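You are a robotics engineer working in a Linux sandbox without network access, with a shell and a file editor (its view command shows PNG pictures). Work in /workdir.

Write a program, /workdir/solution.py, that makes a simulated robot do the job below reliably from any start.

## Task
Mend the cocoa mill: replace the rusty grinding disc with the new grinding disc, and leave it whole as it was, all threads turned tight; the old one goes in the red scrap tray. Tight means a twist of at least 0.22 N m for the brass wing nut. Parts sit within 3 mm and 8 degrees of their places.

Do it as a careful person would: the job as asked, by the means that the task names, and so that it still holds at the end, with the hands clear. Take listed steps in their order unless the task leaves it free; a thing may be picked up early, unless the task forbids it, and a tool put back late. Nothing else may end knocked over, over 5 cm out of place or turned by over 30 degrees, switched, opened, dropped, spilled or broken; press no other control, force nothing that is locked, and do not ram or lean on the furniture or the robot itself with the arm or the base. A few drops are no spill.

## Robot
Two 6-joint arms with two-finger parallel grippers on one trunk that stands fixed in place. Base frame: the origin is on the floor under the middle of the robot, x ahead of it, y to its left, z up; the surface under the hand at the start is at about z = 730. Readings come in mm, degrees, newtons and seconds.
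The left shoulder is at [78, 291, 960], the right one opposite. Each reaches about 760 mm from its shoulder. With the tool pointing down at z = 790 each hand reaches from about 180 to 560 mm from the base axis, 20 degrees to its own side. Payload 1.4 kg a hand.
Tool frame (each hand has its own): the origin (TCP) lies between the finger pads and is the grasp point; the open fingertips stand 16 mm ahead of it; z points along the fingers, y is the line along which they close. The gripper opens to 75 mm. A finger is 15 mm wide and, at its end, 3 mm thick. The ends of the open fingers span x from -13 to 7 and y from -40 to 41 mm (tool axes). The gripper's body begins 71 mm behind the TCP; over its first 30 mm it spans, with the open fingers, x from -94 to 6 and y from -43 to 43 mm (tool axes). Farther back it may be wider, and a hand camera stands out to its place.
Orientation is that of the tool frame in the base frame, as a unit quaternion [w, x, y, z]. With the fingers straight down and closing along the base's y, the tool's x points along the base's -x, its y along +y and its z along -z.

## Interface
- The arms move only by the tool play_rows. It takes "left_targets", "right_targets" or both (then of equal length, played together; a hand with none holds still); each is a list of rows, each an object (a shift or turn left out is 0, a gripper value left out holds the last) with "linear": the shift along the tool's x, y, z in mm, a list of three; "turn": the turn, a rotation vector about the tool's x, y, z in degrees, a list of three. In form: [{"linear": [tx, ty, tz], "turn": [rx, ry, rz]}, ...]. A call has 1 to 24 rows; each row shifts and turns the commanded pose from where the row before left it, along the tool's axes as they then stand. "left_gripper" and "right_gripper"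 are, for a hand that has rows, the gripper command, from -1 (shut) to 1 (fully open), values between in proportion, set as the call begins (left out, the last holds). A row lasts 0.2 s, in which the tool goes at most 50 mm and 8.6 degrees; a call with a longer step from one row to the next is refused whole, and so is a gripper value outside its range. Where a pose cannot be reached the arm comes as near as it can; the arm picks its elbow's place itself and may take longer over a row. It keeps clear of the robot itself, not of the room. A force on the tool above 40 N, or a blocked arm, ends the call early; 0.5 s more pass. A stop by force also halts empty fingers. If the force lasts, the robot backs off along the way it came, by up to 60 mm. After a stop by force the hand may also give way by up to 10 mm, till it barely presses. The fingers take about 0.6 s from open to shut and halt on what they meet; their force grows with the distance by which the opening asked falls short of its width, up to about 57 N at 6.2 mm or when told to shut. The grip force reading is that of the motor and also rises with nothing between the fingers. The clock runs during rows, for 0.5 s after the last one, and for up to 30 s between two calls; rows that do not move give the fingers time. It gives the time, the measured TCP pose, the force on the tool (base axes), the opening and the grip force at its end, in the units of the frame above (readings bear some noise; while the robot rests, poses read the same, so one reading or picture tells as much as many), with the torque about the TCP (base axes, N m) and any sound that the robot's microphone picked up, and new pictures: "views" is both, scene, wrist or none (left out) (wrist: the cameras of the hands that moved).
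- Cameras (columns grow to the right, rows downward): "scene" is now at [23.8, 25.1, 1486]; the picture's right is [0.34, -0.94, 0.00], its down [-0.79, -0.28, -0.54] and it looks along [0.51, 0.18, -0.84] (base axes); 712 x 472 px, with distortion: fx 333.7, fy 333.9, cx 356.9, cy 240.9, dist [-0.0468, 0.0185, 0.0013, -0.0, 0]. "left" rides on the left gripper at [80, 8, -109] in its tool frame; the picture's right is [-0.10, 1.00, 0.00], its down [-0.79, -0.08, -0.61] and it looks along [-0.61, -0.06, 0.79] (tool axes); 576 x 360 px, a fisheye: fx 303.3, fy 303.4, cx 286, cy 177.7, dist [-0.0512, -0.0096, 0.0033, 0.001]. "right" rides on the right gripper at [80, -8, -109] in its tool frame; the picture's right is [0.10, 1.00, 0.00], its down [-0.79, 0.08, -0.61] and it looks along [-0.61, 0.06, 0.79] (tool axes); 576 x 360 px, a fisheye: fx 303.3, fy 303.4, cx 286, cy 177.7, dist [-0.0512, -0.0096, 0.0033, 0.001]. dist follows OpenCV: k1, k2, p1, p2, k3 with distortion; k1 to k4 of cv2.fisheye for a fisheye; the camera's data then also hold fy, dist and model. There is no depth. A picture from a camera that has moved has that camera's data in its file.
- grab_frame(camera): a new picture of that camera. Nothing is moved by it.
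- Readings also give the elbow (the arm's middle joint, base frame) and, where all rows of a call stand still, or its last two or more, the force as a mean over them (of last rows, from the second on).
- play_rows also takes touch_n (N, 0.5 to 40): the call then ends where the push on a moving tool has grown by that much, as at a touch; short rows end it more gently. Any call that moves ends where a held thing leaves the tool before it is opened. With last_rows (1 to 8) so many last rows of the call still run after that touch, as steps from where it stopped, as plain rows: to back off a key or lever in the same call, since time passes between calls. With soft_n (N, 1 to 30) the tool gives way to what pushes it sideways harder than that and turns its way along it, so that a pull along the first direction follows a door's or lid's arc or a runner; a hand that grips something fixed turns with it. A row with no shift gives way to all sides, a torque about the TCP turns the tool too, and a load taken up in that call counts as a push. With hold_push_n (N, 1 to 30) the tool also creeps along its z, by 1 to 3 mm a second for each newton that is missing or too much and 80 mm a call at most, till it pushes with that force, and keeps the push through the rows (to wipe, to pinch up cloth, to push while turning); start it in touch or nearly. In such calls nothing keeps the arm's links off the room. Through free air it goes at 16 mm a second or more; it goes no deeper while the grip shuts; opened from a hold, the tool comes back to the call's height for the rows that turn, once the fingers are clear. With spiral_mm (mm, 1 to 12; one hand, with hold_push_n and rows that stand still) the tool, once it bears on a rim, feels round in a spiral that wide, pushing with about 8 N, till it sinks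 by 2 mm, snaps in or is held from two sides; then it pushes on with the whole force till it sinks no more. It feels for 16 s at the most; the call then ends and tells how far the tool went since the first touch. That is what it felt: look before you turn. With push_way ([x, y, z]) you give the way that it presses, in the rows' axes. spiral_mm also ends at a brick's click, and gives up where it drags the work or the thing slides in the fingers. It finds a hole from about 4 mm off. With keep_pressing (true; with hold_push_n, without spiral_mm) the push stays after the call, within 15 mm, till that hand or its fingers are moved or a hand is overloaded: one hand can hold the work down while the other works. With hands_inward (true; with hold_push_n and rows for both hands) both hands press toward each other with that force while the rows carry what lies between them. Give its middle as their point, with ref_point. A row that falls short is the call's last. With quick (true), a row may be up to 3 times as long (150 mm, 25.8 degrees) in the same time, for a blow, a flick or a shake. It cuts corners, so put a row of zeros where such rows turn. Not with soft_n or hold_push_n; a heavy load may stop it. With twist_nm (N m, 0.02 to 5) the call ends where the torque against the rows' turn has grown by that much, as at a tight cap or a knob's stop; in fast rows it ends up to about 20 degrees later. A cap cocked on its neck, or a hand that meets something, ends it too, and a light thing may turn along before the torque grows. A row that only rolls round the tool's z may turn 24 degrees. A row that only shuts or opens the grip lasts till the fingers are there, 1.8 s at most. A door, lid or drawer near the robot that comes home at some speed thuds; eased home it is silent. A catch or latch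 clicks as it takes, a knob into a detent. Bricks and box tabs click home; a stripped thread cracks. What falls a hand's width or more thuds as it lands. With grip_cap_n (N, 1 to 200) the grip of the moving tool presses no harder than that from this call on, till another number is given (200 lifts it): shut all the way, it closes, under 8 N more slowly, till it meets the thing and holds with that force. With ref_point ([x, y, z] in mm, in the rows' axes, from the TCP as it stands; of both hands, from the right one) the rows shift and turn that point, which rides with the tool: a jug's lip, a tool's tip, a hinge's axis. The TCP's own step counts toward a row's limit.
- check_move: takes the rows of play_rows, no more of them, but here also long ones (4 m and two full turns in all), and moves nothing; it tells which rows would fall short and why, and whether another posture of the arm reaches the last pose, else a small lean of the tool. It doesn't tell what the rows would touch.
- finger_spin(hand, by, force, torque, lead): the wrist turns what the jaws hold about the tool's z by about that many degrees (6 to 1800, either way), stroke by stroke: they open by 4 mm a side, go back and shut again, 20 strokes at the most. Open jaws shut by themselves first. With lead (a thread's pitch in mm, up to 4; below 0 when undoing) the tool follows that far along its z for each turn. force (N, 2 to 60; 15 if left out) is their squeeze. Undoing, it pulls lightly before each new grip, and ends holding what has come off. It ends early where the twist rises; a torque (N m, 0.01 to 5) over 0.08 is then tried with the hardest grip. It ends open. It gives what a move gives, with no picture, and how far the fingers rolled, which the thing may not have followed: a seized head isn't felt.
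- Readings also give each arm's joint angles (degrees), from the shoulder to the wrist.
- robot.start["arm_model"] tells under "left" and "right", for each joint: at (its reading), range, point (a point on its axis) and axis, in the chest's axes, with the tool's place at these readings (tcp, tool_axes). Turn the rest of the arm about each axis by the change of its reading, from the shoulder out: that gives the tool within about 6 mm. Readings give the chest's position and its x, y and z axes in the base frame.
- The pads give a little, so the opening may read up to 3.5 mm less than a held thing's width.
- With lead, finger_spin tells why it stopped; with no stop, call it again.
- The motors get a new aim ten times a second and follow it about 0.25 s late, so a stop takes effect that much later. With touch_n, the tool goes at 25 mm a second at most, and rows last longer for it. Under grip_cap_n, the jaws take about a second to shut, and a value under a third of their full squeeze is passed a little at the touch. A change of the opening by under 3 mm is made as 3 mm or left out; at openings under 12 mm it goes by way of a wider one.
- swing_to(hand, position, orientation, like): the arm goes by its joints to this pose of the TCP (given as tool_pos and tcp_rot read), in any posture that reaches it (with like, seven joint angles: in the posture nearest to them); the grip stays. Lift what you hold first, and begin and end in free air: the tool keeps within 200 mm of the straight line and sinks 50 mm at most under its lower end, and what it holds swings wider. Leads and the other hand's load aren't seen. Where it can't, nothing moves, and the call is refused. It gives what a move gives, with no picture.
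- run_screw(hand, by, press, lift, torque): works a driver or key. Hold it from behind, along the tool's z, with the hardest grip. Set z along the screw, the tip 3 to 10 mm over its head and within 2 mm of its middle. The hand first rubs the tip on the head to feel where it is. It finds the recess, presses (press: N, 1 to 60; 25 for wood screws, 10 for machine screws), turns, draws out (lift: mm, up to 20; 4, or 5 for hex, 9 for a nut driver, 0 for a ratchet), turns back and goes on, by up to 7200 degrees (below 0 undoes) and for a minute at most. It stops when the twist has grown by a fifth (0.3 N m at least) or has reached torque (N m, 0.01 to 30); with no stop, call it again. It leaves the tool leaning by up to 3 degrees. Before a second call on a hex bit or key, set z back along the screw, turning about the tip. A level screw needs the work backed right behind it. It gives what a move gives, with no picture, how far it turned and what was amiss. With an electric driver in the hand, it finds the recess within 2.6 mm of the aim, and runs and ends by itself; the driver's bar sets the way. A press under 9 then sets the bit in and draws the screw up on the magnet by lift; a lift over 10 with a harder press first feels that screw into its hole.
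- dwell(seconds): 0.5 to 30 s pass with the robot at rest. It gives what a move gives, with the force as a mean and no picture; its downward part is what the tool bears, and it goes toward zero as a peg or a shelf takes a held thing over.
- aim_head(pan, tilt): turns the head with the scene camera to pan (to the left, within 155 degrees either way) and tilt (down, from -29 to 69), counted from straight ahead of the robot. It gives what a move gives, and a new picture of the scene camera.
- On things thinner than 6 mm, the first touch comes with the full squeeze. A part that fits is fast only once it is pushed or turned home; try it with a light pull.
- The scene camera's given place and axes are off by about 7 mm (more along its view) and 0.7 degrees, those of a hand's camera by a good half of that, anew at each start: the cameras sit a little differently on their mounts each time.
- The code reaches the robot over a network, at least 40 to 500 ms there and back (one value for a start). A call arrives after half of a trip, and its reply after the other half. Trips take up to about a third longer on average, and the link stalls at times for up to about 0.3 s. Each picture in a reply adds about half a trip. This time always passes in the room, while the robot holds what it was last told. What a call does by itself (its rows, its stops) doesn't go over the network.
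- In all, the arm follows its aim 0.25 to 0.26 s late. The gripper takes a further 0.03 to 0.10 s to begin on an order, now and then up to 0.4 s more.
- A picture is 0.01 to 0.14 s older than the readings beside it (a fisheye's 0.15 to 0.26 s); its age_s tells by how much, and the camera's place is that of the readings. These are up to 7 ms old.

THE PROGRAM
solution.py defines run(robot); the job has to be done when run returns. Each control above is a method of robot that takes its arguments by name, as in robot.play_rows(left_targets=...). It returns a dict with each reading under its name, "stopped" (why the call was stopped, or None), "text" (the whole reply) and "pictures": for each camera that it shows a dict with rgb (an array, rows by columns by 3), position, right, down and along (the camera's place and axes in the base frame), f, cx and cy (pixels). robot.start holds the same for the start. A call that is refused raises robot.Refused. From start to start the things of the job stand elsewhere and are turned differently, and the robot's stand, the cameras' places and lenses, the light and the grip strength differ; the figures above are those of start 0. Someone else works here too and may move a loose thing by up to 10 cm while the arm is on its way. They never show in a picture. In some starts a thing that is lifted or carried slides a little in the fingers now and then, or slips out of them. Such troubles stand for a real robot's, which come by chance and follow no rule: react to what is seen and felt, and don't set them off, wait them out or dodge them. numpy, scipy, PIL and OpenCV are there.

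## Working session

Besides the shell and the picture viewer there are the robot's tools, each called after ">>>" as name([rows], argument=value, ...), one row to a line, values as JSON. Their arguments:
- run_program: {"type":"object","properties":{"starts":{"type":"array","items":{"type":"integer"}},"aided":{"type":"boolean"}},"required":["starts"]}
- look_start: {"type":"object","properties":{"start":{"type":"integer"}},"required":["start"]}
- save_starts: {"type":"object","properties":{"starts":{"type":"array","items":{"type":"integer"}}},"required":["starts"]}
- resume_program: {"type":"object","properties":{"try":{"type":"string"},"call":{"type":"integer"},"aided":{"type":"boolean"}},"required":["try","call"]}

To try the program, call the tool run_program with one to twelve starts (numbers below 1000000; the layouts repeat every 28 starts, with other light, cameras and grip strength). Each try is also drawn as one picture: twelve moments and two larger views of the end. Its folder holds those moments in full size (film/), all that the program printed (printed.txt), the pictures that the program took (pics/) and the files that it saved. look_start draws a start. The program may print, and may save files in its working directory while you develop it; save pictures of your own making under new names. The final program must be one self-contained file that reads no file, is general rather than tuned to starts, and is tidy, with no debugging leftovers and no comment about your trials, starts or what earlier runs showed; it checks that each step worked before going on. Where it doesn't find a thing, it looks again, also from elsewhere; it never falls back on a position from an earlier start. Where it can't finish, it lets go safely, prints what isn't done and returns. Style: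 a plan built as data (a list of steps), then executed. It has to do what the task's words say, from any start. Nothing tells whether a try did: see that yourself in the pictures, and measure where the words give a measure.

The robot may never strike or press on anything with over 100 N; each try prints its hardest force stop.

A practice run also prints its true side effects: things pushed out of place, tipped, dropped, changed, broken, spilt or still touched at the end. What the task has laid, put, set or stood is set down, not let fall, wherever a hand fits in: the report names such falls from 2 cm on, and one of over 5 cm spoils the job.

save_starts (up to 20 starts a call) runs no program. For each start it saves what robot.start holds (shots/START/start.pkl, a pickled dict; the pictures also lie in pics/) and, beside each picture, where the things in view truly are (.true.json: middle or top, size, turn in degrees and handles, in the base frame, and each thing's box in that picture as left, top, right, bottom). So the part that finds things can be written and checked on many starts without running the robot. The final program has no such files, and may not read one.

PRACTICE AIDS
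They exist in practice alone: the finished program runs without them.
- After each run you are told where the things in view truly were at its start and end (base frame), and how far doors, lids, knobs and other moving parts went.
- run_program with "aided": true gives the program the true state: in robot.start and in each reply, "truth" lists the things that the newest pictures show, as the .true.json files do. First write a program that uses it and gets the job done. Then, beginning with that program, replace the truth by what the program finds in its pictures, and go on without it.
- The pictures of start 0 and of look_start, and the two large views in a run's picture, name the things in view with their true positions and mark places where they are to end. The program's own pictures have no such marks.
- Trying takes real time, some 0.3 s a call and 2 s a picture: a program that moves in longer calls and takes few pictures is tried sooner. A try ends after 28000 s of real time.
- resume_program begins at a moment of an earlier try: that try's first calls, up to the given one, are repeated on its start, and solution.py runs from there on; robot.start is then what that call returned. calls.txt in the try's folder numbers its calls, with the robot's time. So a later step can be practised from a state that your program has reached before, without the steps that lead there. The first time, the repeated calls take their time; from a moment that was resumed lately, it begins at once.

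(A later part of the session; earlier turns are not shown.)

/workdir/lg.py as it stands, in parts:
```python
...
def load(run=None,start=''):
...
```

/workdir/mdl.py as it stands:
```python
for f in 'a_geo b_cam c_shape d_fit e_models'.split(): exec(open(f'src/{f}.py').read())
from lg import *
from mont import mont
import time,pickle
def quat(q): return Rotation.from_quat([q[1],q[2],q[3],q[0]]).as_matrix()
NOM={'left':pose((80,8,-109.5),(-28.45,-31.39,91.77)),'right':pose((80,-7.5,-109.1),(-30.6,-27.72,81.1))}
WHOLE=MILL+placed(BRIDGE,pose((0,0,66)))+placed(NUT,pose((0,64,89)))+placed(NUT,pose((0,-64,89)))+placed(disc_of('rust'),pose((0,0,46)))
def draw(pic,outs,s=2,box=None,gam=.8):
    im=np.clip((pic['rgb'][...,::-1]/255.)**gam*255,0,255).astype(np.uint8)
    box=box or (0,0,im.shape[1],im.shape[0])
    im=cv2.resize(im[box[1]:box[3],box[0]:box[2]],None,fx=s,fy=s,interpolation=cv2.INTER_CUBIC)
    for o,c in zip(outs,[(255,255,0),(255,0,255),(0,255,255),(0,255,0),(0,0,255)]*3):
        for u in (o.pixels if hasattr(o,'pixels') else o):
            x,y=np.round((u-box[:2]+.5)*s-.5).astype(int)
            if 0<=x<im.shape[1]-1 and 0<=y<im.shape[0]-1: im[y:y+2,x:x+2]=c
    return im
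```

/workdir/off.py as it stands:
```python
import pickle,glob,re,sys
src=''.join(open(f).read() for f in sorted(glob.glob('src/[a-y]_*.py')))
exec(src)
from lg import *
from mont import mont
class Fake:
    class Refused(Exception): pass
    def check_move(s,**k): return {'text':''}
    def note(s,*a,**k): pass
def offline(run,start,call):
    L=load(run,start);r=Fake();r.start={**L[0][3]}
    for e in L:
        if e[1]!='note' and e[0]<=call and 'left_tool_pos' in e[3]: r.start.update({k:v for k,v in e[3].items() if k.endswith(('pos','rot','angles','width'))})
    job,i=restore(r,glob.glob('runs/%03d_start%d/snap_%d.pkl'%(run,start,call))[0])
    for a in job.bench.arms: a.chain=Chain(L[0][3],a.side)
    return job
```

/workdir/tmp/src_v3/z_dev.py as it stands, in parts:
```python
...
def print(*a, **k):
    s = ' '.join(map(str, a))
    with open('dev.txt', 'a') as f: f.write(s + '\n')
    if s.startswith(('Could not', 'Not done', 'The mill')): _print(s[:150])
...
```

>>> run_program(starts=[4,6,12,13,15,16], aided=true)

```text
start 4: the program ran to its end; ended at 1782 s after 913 calls; force stops 0; side effects: none; picture: runs/024_start4/film.png
truly, at the start (base frame, mm): new grinding disc middle [589.0, -219.0, 742.0], turned -78.0 degrees; mill bridge middle [440.0, 11.0, 819.0], turned -90.0 degrees; brass wing nut middle [440.0, 75.0, 830.0], turned -90.0 degrees; brass wing nut middle [440.0, -53.0, 830.0], turned -90.0 degrees; rusty grinding disc middle [440.0, 11.0, 788.0], turned -90.0 degrees; red scrap tray top [440.0, 186.0, 734.0], turned -90.0 degrees; quince paste middle [340.0, -219.0, 739.0], turned 174.0 degrees; pink gift box left inner wall middle [370.0, -296.0, 731.0], turned to 0.0 degrees (shut 90.0, open 0.0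); pink gift box left wall top middle [370.0, -324.0, 731.0], turned to 0.0 degrees (shut 90.0, open 0.0); amaranth bar middle [480.0, -229.0, 739.0], turned -173.0 degrees; pink gift box left front ear middle [292.0, -357.0, 731.0], turned to -0.0 degrees (shut 90.0, open 0.0); pink gift box left outer wall middle [370.0, -352.0, 731.0], turned to -0.0 degrees (shut 90.0, open 0.0); red scrap tray middle [440.0, 186.0, 741.0], turned -90.0 degrees; pink gift box left back ear middle [448.0, -357.0, 731.0], turned to 0.0 degrees (shut 90.0, open 0.0); pink gift box front wall middle [291.0, -464.0, 731.0], turned to 0.0 degrees (shut 90.0, open 0.0); pink gift box left lid wing middle [530.0, -367.0, 731.0], turned to 0.0 degrees (shut 90.0, open 0.0)
truly, at the end (base frame, mm): new grinding disc middle [440.0, 11.0, 788.0], turned 2.0 degrees; mill bridge middle [441.0, 11.0, 819.0], turned -90.0 degrees; brass wing nut middle [440.0, 75.0, 830.0], turned 14.0 degrees; brass wing nut middle [440.0, -53.0, 830.0], turned -101.0 degrees; rusty grinding disc middle [442.0, 183.0, 746.0], turned -70.0 degrees; red scrap tray top [440.0, 186.0, 734.0], turned -90.0 degrees; pink gift box left front ear middle [292.0, -357.0, 731.0], turned to -0.0 degrees (shut 90.0, open 0.0); pink gift box front wall middle [291.0, -464.0, 731.0], turned to 0.0 degrees (shut 90.0, open 0.0); pink gift box left outer wall middle [370.0, -352.0, 731.0], turned to -0.0 degrees (shut 90.0, open 0.0); pink gift box middle [370.0, -464.0, 731.0], turned -90.0 degrees; pink gift box left wall top middle [370.0, -324.0, 731.0], turned to 0.0 degrees (shut 90.0, open 0.0); pink gift box left inner wall middle [370.0, -296.0, 731.0], turned to 0.0 degrees (shut 90.0, open 0.0); pink gift box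 right front ear middle [292.0, -571.0, 731.0], turned to -0.0 degrees (shut 90.0, open 0.0); quince paste middle [340.0, -219.0, 739.0], turned 174.0 degrees; pink gift box left back ear middle [448.0, -357.0, 731.0], turned to 0.0 degrees (shut 90.0, open 0.0); pink gift box back wall middle [450.0, -464.0, 731.0], turned to -0.0 degrees (shut 90.0, open 0.0)
truly, parts that move: pink gift box left inner wall turns from 90 (shut) to 0 (open) degrees: 0 at the start, 0 to 0 on the way, 0 at the end; pink gift box left wall top turns from 90 (shut) to 0 (open) degrees: 0 at the start, 0 to 0 on the way, 0 at the end; pink gift box left front ear turns from 90 (shut) to 0 (open) degrees: -0 at the start, -0 to -0 on the way, -0 at the end; pink gift box left outer wall turns from 90 (shut) to 0 (open) degrees: -0 at the start, -0 to -0 on the way, -0 at the end; pink gift box left back ear turns from 90 (shut) to 0 (open) degrees: 0 at the start, 0 to 0 on the way, 0 at the end; pink gift box front wall turns from 90 (shut) to 0 (open) degrees: 0 at the start, 0 to 0 on the way, 0 at the end; pink gift box left lid wing turns from 90 (shut) to 0 (open) degrees: 0 at the start, 0 to 0 on the way, 0 at the end; pink gift box right front ear turns from 90 (shut) to 0 (open) degrees: -0 at the start, -0 to -0 on the way, -0 at the end
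The mill is mended.

start 6: the program ran to its end; ended at 2321 s after 987 calls; force stops 1, the hardest at 44 N; side effects: none; picture: runs/024_start6/film.png
truly, at the start (base frame, mm): new grinding disc middle [535.0, -271.0, 742.0], turned -9.0 degrees; mill bridge middle [390.0, -39.0, 819.0], turned -90.0 degrees; brass wing nut middle [390.0, 25.0, 830.0], turned -90.0 degrees; brass wing nut middle [390.0, -103.0, 830.0], turned -90.0 degrees; rusty grinding disc middle [390.0, -39.0, 788.0], turned -90.0 degrees; red scrap tray top [390.0, 136.0, 734.0], turned -90.0 degrees; quince paste middle [290.0, -269.0, 739.0], turned 174.0 degrees; red scrap tray middle [390.0, 136.0, 741.0], turned -90.0 degrees; amaranth bar middle [430.0, -279.0, 739.0], turned -173.0 degrees; pink gift box left inner wall middle [320.0, -346.0, 731.0], turned to 0.0 degrees (shut 90.0, open 0.0); pink gift box left wall top middle [320.0, -374.0, 731.0], turned to 0.0 degrees (shut 90.0, open 0.0); pink gift box left outer wall middle [320.0, -402.0, 731.0], turned to -0.0 degrees (shut 90.0, open 0.0); pink gift box left front ear middle [242.0, -407.0, 731.0], turned to -0.0 degrees (shut 90.0, open 0.0); pink gift box left back ear middle [398.0, -407.0, 731.0], turned to 0.0 degrees (shut 90.0, open 0.0); pink gift box left lid wing middle [480.0, -417.0, 731.0], turned to 0.0 degrees (shut 90.0, open 0.0); pink gift box middle [320.0, -514.0, 731.0], turned -90.0 degrees
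truly, at the end (base frame, mm): new grinding disc middle [390.0, -39.0, 788.0], turned 4.0 degrees; mill bridge middle [390.0, -40.0, 819.0], turned -90.0 degrees; brass wing nut middle [390.0, 25.0, 830.0], turned 9.0 degrees; brass wing nut middle [390.0, -103.0, 830.0], turned 75.0 degrees; rusty grinding disc middle [391.0, 134.0, 746.0], turned -70.0 degrees; red scrap tray top [390.0, 136.0, 734.0], turned -90.0 degrees; pink gift box left front ear middle [242.0, -407.0, 731.0], turned to -0.0 degrees (shut 90.0, open 0.0); pink gift box left outer wall middle [320.0, -402.0, 731.0], turned to -0.0 degrees (shut 90.0, open 0.0); pink gift box left wall top middle [320.0, -374.0, 731.0], turned to 0.0 degrees (shut 90.0, open 0.0); pink gift box left inner wall middle [320.0, -346.0, 731.0], turned to 0.0 degrees (shut 90.0, open 0.0); quince paste middle [290.0, -269.0, 739.0], turned 174.0 degrees; pink gift box front wall middle [241.0, -514.0, 731.0], turned to 0.0 degrees (shut 90.0, open 0.0); pink gift box middle [320.0, -514.0, 731.0], turned -90.0 degrees; pink gift box left back ear middle [398.0, -407.0, 731.0], turned to 0.0 degrees (shut 90.0, open 0.0); pink gift box back wall middle [399.0, -514.0, 731.0], turned to -0.0 degrees (shut 90.0, open 0.0); amaranth bar middle [430.0, -279.0, 739.0], turned -173.0 degrees
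truly, parts that move: pink gift box left inner wall turns from 90 (shut) to 0 (open) degrees: 0 at the start, 0 to 0 on the way, 0 at the end; pink gift box left wall top turns from 90 (shut) to 0 (open) degrees: 0 at the start, 0 to 0 on the way, 0 at the end; pink gift box left outer wall turns from 90 (shut) to 0 (open) degrees: -0 at the start, -0 to -0 on the way, -0 at the end; pink gift box left front ear turns from 90 (shut) to 0 (open) degrees: -0 at the start, -0 to -0 on the way, -0 at the end; pink gift box left back ear turns from 90 (shut) to 0 (open) degrees: 0 at the start, 0 to 0 on the way, 0 at the end; pink gift box left lid wing turns from 90 (shut) to 0 (open) degrees: 0 at the start, 0 to 0 on the way, 0 at the end; pink gift box front wall turns from 90 (shut) to 0 (open) degrees: 0 at the start, 0 to 0 on the way, 0 at the end; pink gift box back wall turns from 90 (shut) to 0 (open) degrees: -0 at the start, -0 to -0 on the way, -0 at the end
Could not put the new disc on the spindle: the new disc has been moved
Could not screw on the second wing nut: stopped in row 1 (right hand): the force on the tool passed its limit at 44 N (the readings are from after the
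The mill is mended.

start 12: the program ran to its end; ended at 1789 s after 920 calls; force stops 0; side effects: none; picture: runs/024_start12/film.png
truly, at the start (base frame, mm): new grinding disc middle [509.0, -90.0, 742.0], turned 84.0 degrees; mill bridge middle [390.0, 61.0, 819.0], turned -90.0 degrees; brass wing nut middle [390.0, 125.0, 830.0], turned -90.0 degrees; brass wing nut middle [390.0, -3.0, 830.0], turned -90.0 degrees; rusty grinding disc middle [390.0, 61.0, 788.0], turned -90.0 degrees; red scrap tray top [390.0, 236.0, 734.0], turned -90.0 degrees; quince paste middle [290.0, -169.0, 739.0], turned 174.0 degrees; red scrap tray middle [390.0, 236.0, 741.0], turned -90.0 degrees; pink gift box left inner wall middle [320.0, -246.0, 731.0], turned to 0.0 degrees (shut 90.0, open 0.0); amaranth bar middle [430.0, -179.0, 739.0], turned -173.0 degrees; pink gift box left wall top middle [320.0, -274.0, 731.0], turned to 0.0 degrees (shut 90.0, open 0.0); pink gift box left front ear middle [242.0, -307.0, 731.0], turned to -0.0 degrees (shut 90.0, open 0.0); pink gift box left outer wall middle [320.0, -302.0, 731.0], turned to -0.0 degrees (shut 90.0, open 0.0); pink gift box left back ear middle [398.0, -307.0, 731.0], turned to 0.0 degrees (shut 90.0, open 0.0); pink gift box left lid wing middle [480.0, -317.0, 731.0], turned to 0.0 degrees (shut 90.0, open 0.0); pink gift box front wall middle [241.0, -414.0, 731.0], turned to 0.0 degrees (shut 90.0, open 0.0)
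truly, at the end (base frame, mm): new grinding disc middle [390.0, 61.0, 788.0], turned 93.0 degrees; mill bridge middle [389.0, 62.0, 819.0], turned -90.0 degrees; brass wing nut middle [390.0, 125.0, 830.0], turned 20.0 degrees; brass wing nut middle [390.0, -3.0, 830.0], turned 7.0 degrees; rusty grinding disc middle [391.0, 236.0, 746.0], turned -66.0 degrees; red scrap tray top [390.0, 236.0, 734.0], turned -90.0 degrees; pink gift box front wall middle [241.0, -414.0, 731.0], turned to 0.0 degrees (shut 90.0, open 0.0); pink gift box middle [320.0, -414.0, 731.0], turned -90.0 degrees; pink gift box left front ear middle [242.0, -307.0, 731.0], turned to -0.0 degrees (shut 90.0, open 0.0); pink gift box left outer wall middle [320.0, -302.0, 731.0], turned to -0.0 degrees (shut 90.0, open 0.0); pink gift box right front ear middle [242.0, -521.0, 731.0], turned to -0.0 degrees (shut 90.0, open 0.0); pink gift box right outer wall middle [320.0, -526.0, 731.0], turned to -0.0 degrees (shut 90.0, open 0.0); pink gift box left wall top middle [320.0, -274.0, 731.0], turned to 0.0 degrees (shut 90.0, open 0.0); pink gift box back wall middle [400.0, -414.0, 731.0], turned to -0.0 degrees (shut 90.0, open 0.0); pink gift box right wall top middle [320.0, -554.0, 731.0], turned to 0.0 degrees (shut 90.0, open 0.0); pink gift box left inner wall middle [320.0, -246.0, 731.0], turned to 0.0 degrees (shut 90.0, open 0.0)
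truly, parts that move: pink gift box left inner wall turns from 90 (shut) to 0 (open) degrees: 0 at the start, 0 to 0 on the way, 0 at the end; pink gift box left wall top turns from 90 (shut) to 0 (open) degrees: 0 at the start, 0 to 0 on the way, 0 at the end; pink gift box left front ear turns from 90 (shut) to 0 (open) degrees: -0 at the start, -0 to -0 on the way, -0 at the end; pink gift box left outer wall turns from 90 (shut) to 0 (open) degrees: -0 at the start, -0 to -0 on the way, -0 at the end; pink gift box left back ear turns from 90 (shut) to 0 (open) degrees: 0 at the start, 0 to 0 on the way, 0 at the end; pink gift box left lid wing turns from 90 (shut) to 0 (open) degrees: 0 at the start, 0 to 0 on the way, 0 at the end; pink gift box front wall turns from 90 (shut) to 0 (open) degrees: 0 at the start, 0 to 0 on the way, 0 at the end; pink gift box right front ear turns from 90 (shut) to 0 (open) degrees: -0 at the start, -0 to -0 on the way, -0 at the end
The mill is mended.

start 13: the program ran to its end; ended at 1336 s after 600 calls; force stops 0; side effects: mill disc worn is still touched; picture: runs/024_start13/film.png
truly, at the start (base frame, mm): new grinding disc middle [490.0, -177.0, 742.0], turned -56.0 degrees; mill bridge middle [440.0, -39.0, 819.0], turned -90.0 degrees; brass wing nut middle [440.0, 25.0, 830.0], turned -90.0 degrees; brass wing nut middle [440.0, -103.0, 830.0], turned -90.0 degrees; rusty grinding disc middle [440.0, -39.0, 788.0], turned -90.0 degrees; red scrap tray top [440.0, 136.0, 734.0], turned -90.0 degrees; quince paste middle [340.0, -269.0, 739.0], turned 174.0 degrees; red scrap tray middle [440.0, 136.0, 741.0], turned -90.0 degrees; pink gift box left inner wall middle [370.0,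 -346.0, 731.0], turned to 0.0 degrees (shut 90.0, open 0.0); amaranth bar middle [480.0, -279.0, 739.0], turned -173.0 degrees; pink gift box left wall top middle [370.0, -374.0, 731.0], turned to 0.0 degrees (shut 90.0, open 0.0); pink gift box left front ear middle [292.0, -407.0, 731.0], turned to -0.0 degrees (shut 90.0, open 0.0); pink gift box left outer wall middle [370.0, -402.0, 731.0], turned to -0.0 degrees (shut 90.0, open 0.0); pink gift box left back ear middle [448.0, -407.0, 731.0], turned to 0.0 degrees (shut 90.0, open 0.0); pink gift box front wall middle [291.0, -514.0, 731.0], turned to 0.0 degrees (shut 90.0, open 0.0); pink gift box left lid wing middle [530.0, -417.0, 731.0], turned to 0.0 degrees (shut 90.0, open 0.0)
truly, at the end (base frame, mm): new grinding disc middle [490.0, -177.0, 742.0], turned -56.0 degrees; mill bridge middle [341.0, -180.0, 753.0], turned -24.0 degrees; brass wing nut middle [330.0, -23.0, 741.0], turned -118.0 degrees; brass wing nut middle [329.0, -97.0, 741.0], turned -52.0 degrees; rusty grinding disc middle [444.0, 101.0, 746.0], turned 62.0 degrees; red scrap tray top [439.0, 136.0, 734.0], turned -90.0 degrees; red scrap tray middle [439.0, 136.0, 741.0], turned -90.0 degrees; pink gift box left front ear middle [292.0, -407.0, 731.0], turned to -0.0 degrees (shut 90.0, open 0.0); pink gift box left outer wall middle [370.0, -402.0, 731.0], turned to -0.0 degrees (shut 90.0, open 0.0); pink gift box left wall top middle [370.0, -374.0, 731.0], turned to 0.0 degrees (shut 90.0, open 0.0); pink gift box front wall middle [291.0, -514.0, 731.0], turned to 0.0 degrees (shut 90.0, open 0.0); pink gift box left inner wall middle [370.0, -346.0, 731.0], turned to 0.0 degrees (shut 90.0, open 0.0); quince paste middle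 [340.0, -269.0, 739.0], turned 174.0 degrees; pink gift box middle [370.0, -514.0, 731.0], turned -90.0 degrees; pink gift box left back ear middle [448.0, -407.0, 731.0], turned to 0.0 degrees (shut 90.0, open 0.0); pink gift box right front ear middle [292.0, -621.0, 731.0], turned to -0.0 degrees (shut 90.0, open 0.0)
truly, parts that move: pink gift box left inner wall turns from 90 (shut) to 0 (open) degrees: 0 at the start, 0 to 0 on the way, 0 at the end; pink gift box left wall top turns from 90 (shut) to 0 (open) degrees: 0 at the start, 0 to 0 on the way, 0 at the end; pink gift box left front ear turns from 90 (shut) to 0 (open) degrees: -0 at the start, -0 to -0 on the way, -0 at the end; pink gift box left outer wall turns from 90 (shut) to 0 (open) degrees: -0 at the start, -0 to -0 on the way, -0 at the end; pink gift box left back ear turns from 90 (shut) to 0 (open) degrees: 0 at the start, 0 to 0 on the way, 0 at the end; pink gift box front wall turns from 90 (shut) to 0 (open) degrees: 0 at the start, 0 to 0 on the way, 0 at the end; pink gift box left lid wing turns from 90 (shut) to 0 (open) degrees: 0 at the start, 0 to 0 on the way, 0 at the end; pink gift box right front ear turns from 90 (shut) to 0 (open) degrees: -0 at the start, -0 to -0 on the way, -0 at the end
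Could not put the rusty disc in the scrap tray: stopped in row 12 (left hand): the held thing left the tool; the commanded pose is now the measured on
Could not put the rusty disc in the scrap tray: the rusty disc has been moved
Could not put the rusty disc in the scrap tray: the fingers have missed the rusty disc
Could not put the rusty disc in the scrap tray: the fingers have missed the rusty disc
Could not put the rusty disc in the scrap tray: the fingers have missed the rusty disc
Could not put the rusty disc in the scrap tray: the fingers have missed the rusty disc
Could not put the rusty disc in the scrap tray: the fingers have missed the rusty disc
Could not put the rusty disc in the scrap tray: the fingers have missed the rusty disc
Could not put the rusty disc in the scrap tray: the fingers have missed the rusty disc
Could not put the rusty disc in the scrap tray: the fingers have missed the rusty disc
Not done: put the rusty disc in the scrap tray; put the new disc on the spindle; put the bridge back; screw on the first wing nut; screw on the second

start 15: the program ran to its end; ended at 342 s after 169 calls; force stops 0; side effects: none; picture: runs/024_start15/film.png
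truly, at the start (base frame, mm): new grinding disc middle [330.0, -93.0, 742.0], turned -131.0 degrees; mill bridge middle [440.0, 11.0, 819.0], turned -90.0 degrees; brass wing nut middle [440.0, 75.0, 830.0], turned -90.0 degrees; brass wing nut middle [440.0, -53.0, 830.0], turned -90.0 degrees; rusty grinding disc middle [440.0, 11.0, 788.0], turned -90.0 degrees; red scrap tray top [440.0, 186.0, 734.0], turned -90.0 degrees; quince paste middle [340.0, -219.0, 739.0], turned 174.0 degrees; red scrap tray middle [440.0, 186.0, 741.0], turned -90.0 degrees; pink gift box left inner wall middle [370.0, -296.0, 731.0], turned to 0.0 degrees (shut 90.0, open 0.0); amaranth bar middle [480.0, -229.0, 739.0], turned -173.0 degrees; pink gift box left wall top middle [370.0, -324.0, 731.0], turned to 0.0 degrees (shut 90.0, open 0.0); pink gift box left front ear middle [292.0, -357.0, 731.0], turned to -0.0 degrees (shut 90.0, open 0.0); pink gift box left outer wall middle [370.0, -352.0, 731.0], turned to -0.0 degrees (shut 90.0, open 0.0); pink gift box left back ear middle [448.0, -357.0, 731.0], turned to 0.0 degrees (shut 90.0, open 0.0); pink gift box left lid wing middle [530.0, -367.0, 731.0], turned to 0.0 degrees (shut 90.0, open 0.0); pink gift box front wall middle [291.0, -464.0, 731.0], turned to 0.0 degrees (shut 90.0, open 0.0)
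truly, at the end (base frame, mm): new grinding disc middle [330.0, -93.0, 742.0], turned -131.0 degrees; mill bridge middle [440.0, 11.0, 819.0], turned -90.0 degrees; brass wing nut middle [317.0, 32.0, 741.0], turned -129.0 degrees; brass wing nut middle [440.0, -53.0, 830.0], turned -90.0 degrees; rusty grinding disc middle [440.0, 11.0, 788.0], turned -90.0 degrees; red scrap tray top [440.0, 186.0, 734.0], turned -90.0 degrees; amaranth bar middle [480.0, -229.0, 739.0], turned -173.0 degrees; quince paste middle [340.0, -219.0, 739.0], turned 174.0 degrees; red scrap tray middle [440.0, 186.0, 741.0], turned -90.0 degrees; pink gift box left inner wall middle [370.0, -296.0, 731.0], turned to 0.0 degrees (shut 90.0, open 0.0); cocoa mill leaflet middle [769.0, 23.0, 863.0], turned -81.0 degrees; pink gift box left wall top middle [370.0, -324.0, 731.0], turned to 0.0 degrees (shut 90.0, open 0.0); pink gift box left back ear middle [448.0, -357.0, 731.0], turned to 0.0 degrees (shut 90.0, open 0.0); pink gift box left outer wall middle [370.0, -352.0, 731.0], turned to -0.0 degrees (shut 90.0, open 0.0); pink gift box left lid wing middle [530.0, -367.0, 731.0], turned to 0.0 degrees (shut 90.0, open 0.0); pink gift box left front ear middle [292.0, -357.0, 731.0], turned to -0.0 degrees (shut 90.0, open 0.0)
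truly, parts that move: pink gift box left inner wall turns from 90 (shut) to 0 (open) degrees: 0 at the start, 0 to 0 on the way, 0 at the end; pink gift box left wall top turns from 90 (shut) to 0 (open) degrees: 0 at the start, 0 to 0 on the way, 0 at the end; pink gift box left front ear turns from 90 (shut) to 0 (open) degrees: -0 at the start, -0 to -0 on the way, -0 at the end; pink gift box left outer wall turns from 90 (shut) to 0 (open) degrees: -0 at the start, -0 to -0 on the way, -0 at the end; pink gift box left back ear turns from 90 (shut) to 0 (open) degrees: 0 at the start, 0 to 0 on the way, 0 at the end; pink gift box left lid wing turns from 90 (shut) to 0 (open) degrees: 0 at the start, 0 to 0 on the way, 0 at the end; pink gift box front wall turns from 90 (shut) to 0 (open) degrees: 0 at the start, 0 to 0 on the way, 0 at the end; pink gift box right front ear turns from 90 (shut) to 0 (open) degrees: -0 at the start, -0 to -0 on the way, -0 at the end
Could not take off the second wing nut: a pose is out of reach
Could not get ready again: a pose is out of reach
Could not get ready again: a pose is out of reach
Could not get ready again: a pose is out of reach
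Could not get ready again: a pose is out of reach
Could not get ready again: a pose is out of reach
Could not get ready again: a pose is out of reach
Could not get ready again: a pose is out of reach
Could not get ready again: a pose is out of reach
Could not get ready again: a pose is out of reach
Not done: take off the second wing nut; take off the bridge; put the rusty disc in the scrap tray; put the new disc on the spindle; put the bridge bac

start 16: the program ran to its end; ended at 850 s after 399 calls; force stops 0; side effects: mill bridge is still touched; picture: runs/024_start16/film.png
truly, at the start (base frame, mm): new grinding disc middle [572.0, -167.0, 742.0], turned -77.0 degrees; mill bridge middle [440.0, -39.0, 819.0], turned -90.0 degrees; brass wing nut middle [440.0, 25.0, 830.0], turned -90.0 degrees; brass wing nut middle [440.0, -103.0, 830.0], turned -90.0 degrees; rusty grinding disc middle [440.0, -39.0, 788.0], turned -90.0 degrees; red scrap tray top [440.0, 136.0, 734.0], turned -90.0 degrees; quince paste middle [340.0, -269.0, 739.0], turned 174.0 degrees; red scrap tray middle [440.0, 136.0, 741.0], turned -90.0 degrees; pink gift box left inner wall middle [370.0, -346.0, 731.0], turned to 0.0 degrees (shut 90.0, open 0.0); amaranth bar middle [480.0, -279.0, 739.0], turned -173.0 degrees; pink gift box left wall top middle [370.0, -374.0, 731.0], turned to 0.0 degrees (shut 90.0, open 0.0); pink gift box left front ear middle [292.0, -407.0, 731.0], turned to -0.0 degrees (shut 90.0, open 0.0); pink gift box left outer wall middle [370.0, -402.0, 731.0], turned to -0.0 degrees (shut 90.0, open 0.0); pink gift box left back ear middle [448.0, -407.0, 731.0], turned to 0.0 degrees (shut 90.0, open 0.0); pink gift box left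 lid wing middle [530.0, -417.0, 731.0], turned to 0.0 degrees (shut 90.0, open 0.0); pink gift box front wall middle [291.0, -514.0, 731.0], turned to 0.0 degrees (shut 90.0, open 0.0)
truly, at the end (base frame, mm): new grinding disc middle [572.0, -167.0, 742.0], turned -77.0 degrees; mill bridge middle [426.0, -54.0, 832.0], turned -90.0 degrees; brass wing nut middle [319.0, -5.0, 741.0], turned -138.0 degrees; brass wing nut middle [335.0, -78.0, 741.0], turned -69.0 degrees; rusty grinding disc middle [433.0, -54.0, 804.0], turned -93.0 degrees; red scrap tray top [440.0, 136.0, 734.0], turned -90.0 degrees; red scrap tray middle [440.0, 136.0, 741.0], turned -90.0 degrees; pink gift box left front ear middle [292.0, -407.0, 731.0], turned to -0.0 degrees (shut 90.0, open 0.0); amaranth bar middle [480.0, -279.0, 739.0], turned -173.0 degrees; quince paste middle [340.0, -269.0, 739.0], turned 174.0 degrees; pink gift box left outer wall middle [370.0, -402.0, 731.0], turned to -0.0 degrees (shut 90.0, open 0.0); pink gift box left wall top middle [370.0, -374.0, 731.0], turned to 0.0 degrees (shut 90.0, open 0.0); pink gift box front wall middle [291.0, -514.0, 731.0], turned to 0.0 degrees (shut 90.0, open 0.0); pink gift box left inner wall middle [370.0, -346.0, 731.0], turned to 0.0 degrees (shut 90.0, open 0.0); pink gift box middle [370.0, -514.0, 731.0], turned -90.0 degrees; pink gift box left back ear middle [448.0, -407.0, 731.0], turned to 0.0 degrees (shut 90.0, open 0.0)
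truly, parts that move: pink gift box left inner wall turns from 90 (shut) to 0 (open) degrees: 0 at the start, 0 to 0 on the way, 0 at the end; pink gift box left wall top turns from 90 (shut) to 0 (open) degrees: 0 at the start, 0 to 0 on the way, 0 at the end; pink gift box left front ear turns from 90 (shut) to 0 (open) degrees: -0 at the start, -0 to -0 on the way, -0 at the end; pink gift box left outer wall turns from 90 (shut) to 0 (open) degrees: -0 at the start, -0 to -0 on the way, -0 at the end; pink gift box left back ear turns from 90 (shut) to 0 (open) degrees: 0 at the start, 0 to 0 on the way, 0 at the end; pink gift box left lid wing turns from 90 (shut) to 0 (open) degrees: 0 at the start, 0 to 0 on the way, 0 at the end; pink gift box front wall turns from 90 (shut) to 0 (open) degrees: 0 at the start, 0 to 0 on the way, 0 at the end; pink gift box right front ear turns from 90 (shut) to 0 (open) degrees: -0 at the start, -0 to -0 on the way, -0 at the end
Could not take off the bridge: stopped in row 10 (right hand): the held thing left the tool; the commanded pose is now the measured one
Could not put the rusty disc in the scrap tray: a pose is out of reach
Could not get ready again: a pose is out of reach
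Could not get ready again: a pose is out of reach
Could not get ready again: a pose is out of reach
Could not get ready again: a pose is out of reach
Could not get ready again: a pose is out of reach
Could not get ready again: a pose is out of reach
Could not get ready again: a pose is out of reach
Could not get ready again: a pose is out of reach
Could not get ready again: a pose is out of reach
Could not let go: a pose is out of reach
Not done: put the rusty disc in the scrap tray; put the new disc on the spindle; put the bridge back; screw on the first wing nut; screw on the second
```

```bash
cd /workdir; for s in 15 16 13; do echo "#### $s"; grep -v "review\|twist\|pull\|  stop" runs/024_start$s/dev.txt | cut -c1-170 | head -40; done
```

```text
#### 15
== step 0 find the mill, the scrap tray and the new disc call 0
  spot mill 0.81 0.66 [466.6  16.5 729.7]
  spot scrap tray 0.65 0.88 [470.6 192.8 725. ]
  spot new disc 0.94 0.70 [355.3 -87.  730.8]
== step 1 take off the first wing nut call 12
 lowered first wing nut [-0.8 -0.1 -2.7] [-0.8 -0.2  3.3] tilt 0 lean 9
== step 2 take off the second wing nut call 160
Could not take off the second wing nut: a pose is out of reach
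   at call 169
Could not get ready again: a pose is out of reach
   at call 169
Could not get ready again: a pose is out of reach
   at call 169
Could not get ready again: a pose is out of reach
   at call 169
Could not get ready again: a pose is out of reach
   at call 169
Could not get ready again: a pose is out of reach
   at call 169
Could not get ready again: a pose is out of reach
   at call 169
Could not get ready again: a pose is out of reach
   at call 169
Could not get ready again: a pose is out of reach
   at call 169
Could not get ready again: a pose is out of reach
   at call 169
Not done: take off the second wing nut; take off the bridge; put the rusty disc in the scrap tray; put the new disc on the spindle; put the bridge back; screw on the firs
#### 16
== step 0 find the mill, the scrap tray and the new disc call 0
  spot mill 0.78 0.64 [436.9 -41.9 738.3]
  spot scrap tray 0.67 0.88 [440.  135.1 726.5]
  spot new disc 0.93 0.65 [ 568.4 -171.7  731.1]
== step 1 take off the first wing nut call 12
 lowered first wing nut [-0.7 -1.2 -1.7] [-0.7 -1.1  8.3] tilt 0 lean 10
== step 2 take off the second wing nut call 175
 lowered second wing nut [0.7 0.4 1.2] [0.6 0.4 7.2] tilt 0 lean 10
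== step 3 take off the bridge call 318
 take 325 bridge right swivel -35 lean 10 [436.9 -41.9 796. ] 
Could not take off the bridge: stopped in row 10 (right hand): the held thing left the tool; the commanded pose is now the measured one
   at call 337
  hunt 348 bridge [440.7 -39.9 842. ] | 1.23 0.73 5181 0.60 [438.2 -40.7 794.8] tilt 1 True
== step 4 put the rusty disc in the scrap tray call 348
 take 356 rusty disc left swivel -30 lean 10 [436.9 -41.9 776. ] 
Could not put the rusty disc in the scrap tray: a pose is out of reach
   at call 374
Could not get ready again: a pose is out of reach
   at call 378
Could not get ready again: a pose is out of reach
   at call 382
Could not get ready again: a pose is out of reach
   at call 383
Could not get ready again: a pose is out of reach
   at call 384
Could not get ready again: a pose is out of reach
   at call 385
Could not get ready again: a pose is out of reach
   at call 386
Could not get ready again: a pose is out of reach
   at call 387
Could not get ready again: a pose is out of reach
   at call 388
Could not get ready again: a pose is out of reach
   at call 389
Could not let go: a pose is out of reach
   at call 399
Not done: put the rusty disc in the scrap tray; put the new disc on the spindle; put the bridge back; screw on the first wing nut; screw on the second wing nut; check tha
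#### 13
== step 0 find the mill, the scrap tray and the new disc call 0
  spot mill 0.80 0.66 [431.6 -30.3 729. ]
  spot scrap tray 0.66 0.89 [434.6 146.3 720.8]
  spot new disc 0.88 0.68 [ 483.2 -168.4  729.4]
== step 1 take off the first wing nut call 12
 lowered first wing nut [ 1.1 -3.2  2.1] [ 1.  -3.1  8.1] tilt 0 lean 10
== step 2 take off the second wing nut call 165
 lowered second wing nut [-1.1  1.4  1.9] [-1.1  1.5  3.9] tilt 0 lean 9
== step 3 take off the bridge call 311
 take 318 bridge right swivel -36 lean 10 [431.6 -30.3 796. ] 
 lowered bridge [ 0.4 -2.4  1.7] [ 0.5 -2.2  7.7] tilt 0 lean 10
== step 4 put the rusty disc in the scrap tray call 345
 take 353 rusty disc left swivel 0 lean 10 [431.6 -30.3 776. ] 
Could not put the rusty disc in the scrap tray: stopped in row 12 (left hand): the held thing left the tool; the commanded pose is now the measured one
   at call 366
  hunt 378 rusty disc [437.5  82.9 859.8] | 1.11 0.62 5553 0.63 [439.6 125.2 753.4] tilt 33 True
 take 386 rusty disc left swivel -20 lean 10 [439.6 125.2 753.4] askew 33
Could not put the rusty disc in the scrap tray: the rusty disc has been moved
   at call 392
 take 401 rusty disc left swivel 0 lean 10 [440.3 125.9 753.4] askew 1
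Could not put the rusty disc in the scrap tray: the fingers have missed the rusty disc
   at call 412
  hunt 422 rusty disc [437.8 127.4 756. ] | 1.12 0.62 5539 0.62 [434.2 113.2 755. ] tilt 1 True
 take 429 rusty disc left swivel 0 lean 10 [434.2 113.2 755. ] askew 1
Could not put the rusty disc in the scrap tray: the fingers have missed the rusty disc
   at call 442
  hunt 452 rusty disc [431.6 115.8 756.8] | 1.12 0.62 5128 0.56 [430.1 105.1 755.1] tilt 1 True
 take 459 rusty disc left swivel 0 lean 10 [430.1 105.1 755.1] askew 1
Could not put the rusty disc in the scrap tray: the fingers have missed the rusty disc
   at call 470
  hunt 480 rusty disc [428.6 106.1 755.7] | 1.12 0.62 4850 0.53 [428.4 102.5 755.9] tilt 2 True
 take 487 rusty disc left swivel 0 lean 10 [428.4 102.5 755.9] askew 2
Could not put the rusty disc in the scrap tray: the fingers have missed the rusty disc
   at call 496
  hunt 506 rusty disc [426.2 104.7 756.6] | 1.12 0.62 5027 0.54 [433.2 109.5 755.9] tilt 2 True
 take 513 rusty disc left swivel 0 lean 10 [433.2 109.5 755.9] askew 2
Could not put the rusty disc in the scrap tray: the fingers have missed the rusty disc
   at call 522
  hunt 532 rusty disc [431.2 110.8 755.8] | 1.12 0.62 5019 0.55 [433.  109.5 756.1] tilt 2 True
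 take 539 rusty disc left swivel 0 lean 10 [433.  109.5 756.1] askew 2
```

View /workdir/runs/024_start13/film.png

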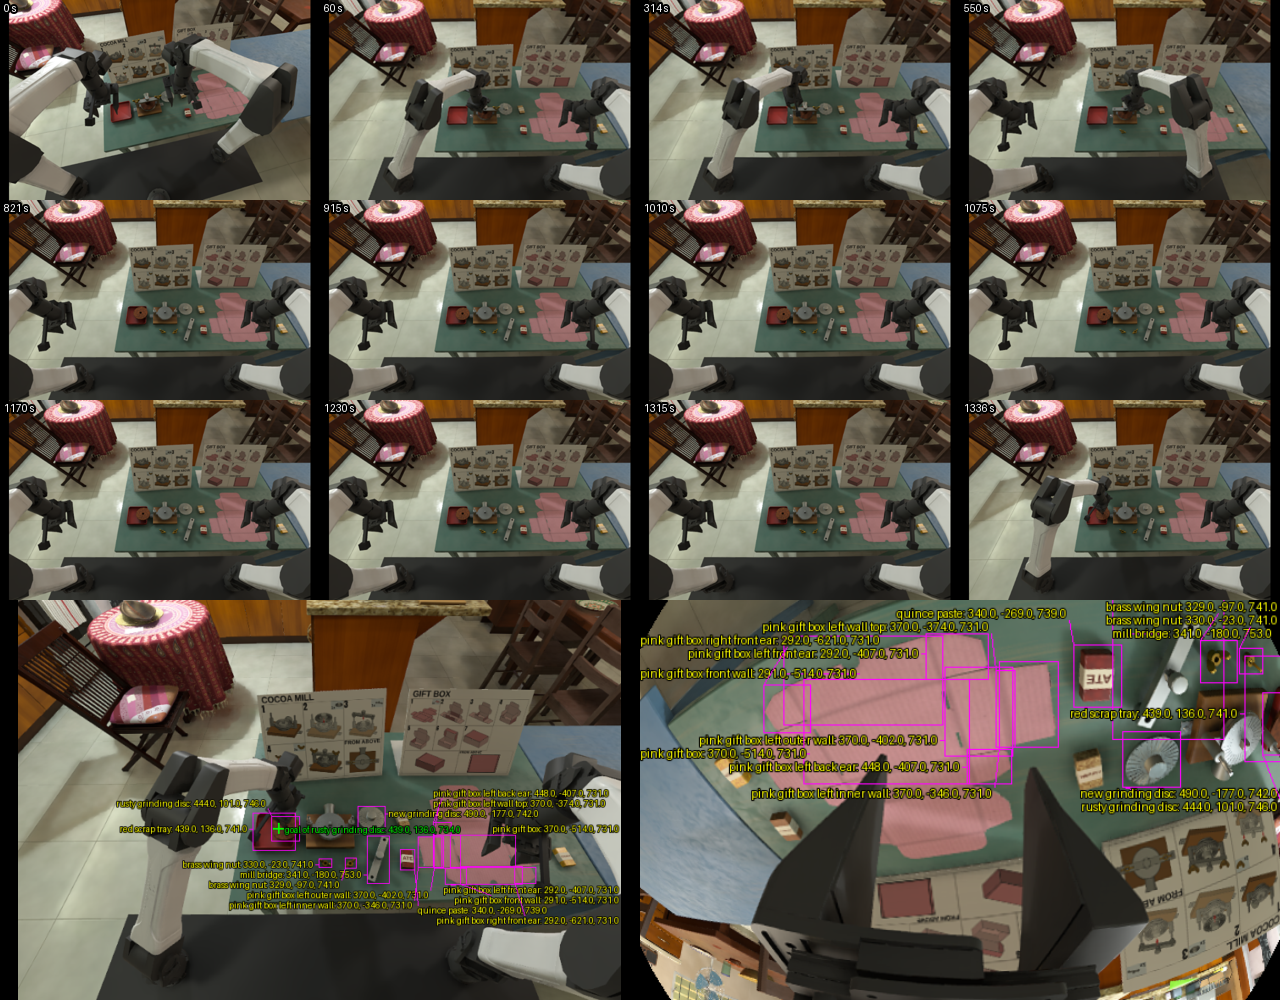

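```bash
cd /workdir && cat lg.py hv.py mont.py | head -70; python3 - <<'EOF'
from lg import *
L=load(24,13)
for e in L:
    if e[1]!='note' and 360<e[0]<430:
        for t in e[3].get('truth') or []:
            if 'rusty' in t['name']: print(e[0],e[1],t['centre'],t['tilt'],t['foot_top_z'])
EOF
```

```text
import pickle,glob,cv2,numpy as np
np.set_printoptions(precision=1,suppress=True,linewidth=170)
def load(run=None,start=''):
    d=sorted(glob.glob(f'runs/{int(run):03d}_start{start if start!="" else "*"}'))[0] if run is not None else sorted(glob.glob('runs/*'))[-1]
    f=open(d+'/log.pkl','rb');out=[]
    while True:
        try: e=pickle.load(f)
        except Exception: break
        if e[1]!='note':
            for p in (e[3].get('pictures') or {}).values(): p['rgb']=cv2.imdecode(p['rgb'],1)
        out.append(e)
    return out
from off import *
from mdl import draw
def hunts(run,start):
    L=load(run,start);pics={e[0]:e[3]['pictures'] for e in L if e[1]=='grab_frame'}
    r=Fake();r.start=pickle.load(open('/workdir/shots/0/start.pkl','rb'));job=Job(r);b=job.bench
    for i,e in enumerate(L):
        if e[1]=='note' and e[2]=='hunt':
            k=e[3];side,p=list(pics[e[0]].items())[0];s=k['state']
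            b.bare=np.unpackbits(s['bare'])[:b.bare.size].reshape(b.bare.shape)>0
            for t,d in zip(b.things,s['things']): t.__dict__.update({a:v for a,v in d.items() if a in('pose','in_hand','mounted','slack','lost','askew')})
            v=View(p,Lens(p),k['world'],k['ways'],[(fingers(s['widths'][side=='right']),k['hand'])])
            thing=[t for t in b.things if t.name==k['thing']][0]
            truth=[t for t in [f for f in L[:i] if f[1]!='note' and f[3].get('truth')][-1][3]['truth'] if thing.name.split()[-1] in t['name'] and thing.name[:3] in t['name']+'fir sec']
            yield e[0],b,v,p,thing,k,truth
def show(v,p,thing,T,b,gain=None,r=75):
    o=Outline(v.lens,thing.solids,v.world@T,v.scene(b.standing(thing)))
    c=v.lens.project(apply(v.world@T,thing.middle));r=int(max(45,thing.size*3.2));x,y=int(np.clip(c[0]-r,0,576-2*r)),int(np.clip(c[1]-r,0,360-2*r))
    im=cv2.resize(draw(p,[o],3,(x,y,x+2*r,y+2*r)),(300,300),interpolation=cv2.INTER_AREA)
    return im
if __name__=='__main__':
    ims=[]
    for n,b,v,p,thing,k,truth in hunts(int(sys.argv[1]),int(sys.argv[2])):
        if len(sys.argv)>3 and str(n) not in sys.argv[3:]: continue
        tr=b.traces(v,thing);g=np.dstack([np.clip(-tr.gain,0,1)*90,np.clip(tr.gain,0,1)*255,np.clip(tr.gain,0,1)*255]).astype(np.uint8)
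        ims.append(np.hstack([cv2.resize(np.ascontiguousarray(p['rgb'][...,::-1]),(480,300)),cv2.resize(g,(480,300)),show(v,p,thing,k['table'][0][4],b)]))
    mont(ims,'tmp/a.png',1,1)
import sys,cv2,numpy as np
def mont(files,out,cols=2,scale=1.0,crop=None):
    ims=[]
    for f in files:
        im=cv2.imread(f) if isinstance(f,str) else f
        if crop: im=im[crop[1]:crop[3],crop[0]:crop[2]]
        im=cv2.resize(im,None,fx=scale,fy=scale,interpolation=cv2.INTER_CUBIC if scale>1 else cv2.INTER_AREA)
        if isinstance(f,str): cv2.putText(im,f.split('/')[-1][:-4],(3,14),0,0.5,(0,255,255),1)
        ims.append(im)
    H=max(i.shape[0] for i in ims);W=max(i.shape[1] for i in ims)
    ims=[np.pad(i,((0,H-i.shape[0]),(0,W-i.shape[1]),(0,0))) for i in ims]
    while len(ims)%cols: ims.append(ims[0]*0)
    cv2.imwrite(out,np.vstack([np.hstack(ims[i:i+cols]) for i in range(0,len(ims),cols)]))
if __name__=='__main__':
    import argparse
    a=argparse.ArgumentParser();a.add_argument('f',nargs='+');a.add_argument('-o',default='tmp/a.png');a.add_argument('-c',type=int,default=2);a.add_argument('-s',type=float,default=1);a.add_argument('-k',type=int,nargs=4)
    a=a.parse_args();mont(a.f,a.o,a.c,a.s,a.k)
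361 grab_frame [440.0, -39.0, 788.0] 0 [776.0, 800.0]
362 play_rows [440.0, -39.0, 788.0] 0 [776.0, 800.0]
363 play_rows [438.0, -38.0, 826.0] 1 [813.0, 839.0]
364 grab_frame [438.0, -37.0, 826.0] 1 [813.0, 839.0]
365 check_move [438.0, -38.0, 826.0] 1 [813.0, 840.0]
366 play_rows [450.0, 115.0, 746.0] 179 [733.0, 760.0]
367 play_rows [450.0, 115.0, 746.0] 179 [733.0, 760.0]
368 play_rows [450.0, 115.0, 746.0] 179 [733.0, 760.0]
369 play_rows [450.0, 115.0, 746.0] 179 [733.0, 760.0]
370 play_rows [450.0, 115.0, 746.0] 179 [733.0, 760.0]
371 swing_to [450.0, 115.0, 746.0] 179 [733.0, 760.0]
372 play_rows [450.0, 115.0, 746.0] 179 [733.0, 760.0]
373 aim_head [450.0, 115.0, 746.0] 179 [733.0, 760.0]
374 grab_frame [450.0, 115.0, 746.0] 179 [733.0, 760.0]
375 check_move [450.0, 115.0, 746.0] 179 [733.0, 760.0]
376 play_rows [450.0, 115.0, 746.0] 179 [733.0, 760.0]
377 play_rows [450.0, 115.0, 746.0] 179 [733.0, 760.0]
378 grab_frame [450.0, 115.0, 746.0] 179 [733.0, 760.0]
379 play_rows [450.0, 115.0, 746.0] 179 [733.0, 760.0]
380 play_rows [450.0, 115.0, 746.0] 179 [733.0, 760.0]
381 swing_to [450.0, 115.0, 746.0] 179 [733.0, 760.0]
382 aim_head [450.0, 115.0, 746.0] 179 [733.0, 760.0]
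383 grab_frame [450.0, 115.0, 746.0] 179 [733.0, 760.0]
384 check_move [450.0, 115.0, 746.0] 179 [733.0, 760.0]
385 check_move [450.0, 115.0, 746.0] 179 [733.0, 760.0]
386 check_move [450.0, 115.0, 746.0] 179 [733.0, 760.0]
387 play_rows [450.0, 115.0, 746.0] 179 [733.0, 760.0]
388 play_rows [450.0, 115.0, 746.0] 179 [733.0, 760.0]
389 play_rows [450.0, 115.0, 746.0] 179 [733.0, 760.0]
390 grab_frame [450.0, 115.0, 746.0] 179 [733.0, 760.0]
391 play_rows [450.0, 115.0, 746.0] 179 [733.0, 760.0]
392 grab_frame [450.0, 115.0, 746.0] 179 [733.0, 760.0]
393 play_rows [450.0, 115.0, 746.0] 179 [733.0, 760.0]
394 play_rows [450.0, 115.0, 746.0] 179 [733.0, 760.0]
395 swing_to [450.0, 115.0, 746.0] 179 [733.0, 760.0]
396 aim_head [450.0, 115.0, 746.0] 179 [733.0, 760.0]
397 grab_frame [450.0, 115.0, 746.0] 179 [733.0, 760.0]
398 aim_head [450.0, 115.0, 746.0] 179 [733.0, 760.0]
399 grab_frame [450.0, 115.0, 746.0] 179 [733.0, 760.0]
400 check_move [450.0, 115.0, 746.0] 179 [733.0, 760.0]
401 check_move [450.0, 115.0, 746.0] 179 [733.0, 760.0]
402 play_rows [450.0, 115.0, 746.0] 179 [733.0, 760.0]
403 play_rows [450.0, 115.0, 746.0] 179 [733.0, 760.0]
404 play_rows [450.0, 115.0, 746.0] 179 [733.0, 760.0]
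405 grab_frame [450.0, 115.0, 746.0] 179 [733.0, 760.0]
406 play_rows [450.0, 115.0, 746.0] 179 [733.0, 760.0]
407 grab_frame [450.0, 115.0, 746.0] 179 [733.0, 760.0]
408 play_rows [450.0, 115.0, 746.0] 179 [733.0, 760.0]
409 grab_frame [450.0, 115.0, 746.0] 179 [733.0, 760.0]
410 play_rows [450.0, 115.0, 746.0] 179 [733.0, 760.0]
411 grab_frame [450.0, 115.0, 746.0] 179 [733.0, 760.0]
412 play_rows [450.0, 116.0, 746.0] 179 [733.0, 760.0]
413 play_rows [444.0, 103.0, 746.0] 178 [733.0, 760.0]
414 play_rows [444.0, 103.0, 746.0] 178 [733.0, 760.0]
415 play_rows [444.0, 103.0, 746.0] 178 [733.0, 760.0]
416 swing_to [444.0, 103.0, 746.0] 178 [733.0, 760.0]
417 aim_head [444.0, 103.0, 746.0] 178 [733.0, 760.0]
418 grab_frame [444.0, 103.0, 746.0] 178 [733.0, 760.0]
419 check_move [444.0, 103.0, 746.0] 178 [733.0, 760.0]
420 play_rows [444.0, 103.0, 746.0] 178 [733.0, 760.0]
421 play_rows [444.0, 103.0, 746.0] 178 [733.0, 760.0]
422 grab_frame [444.0, 103.0, 746.0] 178 [733.0, 760.0]
423 play_rows [444.0, 103.0, 746.0] 178 [733.0, 760.0]
424 play_rows [444.0, 103.0, 746.0] 178 [733.0, 760.0]
425 swing_to [444.0, 103.0, 746.0] 178 [733.0, 760.0]
426 aim_head [444.0, 103.0, 746.0] 178 [733.0, 760.0]
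427 grab_frame [444.0, 103.0, 746.0] 178 [733.0, 760.0]
428 check_move [444.0, 103.0, 746.0] 178 [733.0, 760.0]
429 check_move [444.0, 103.0, 746.0] 178 [733.0, 760.0]
```

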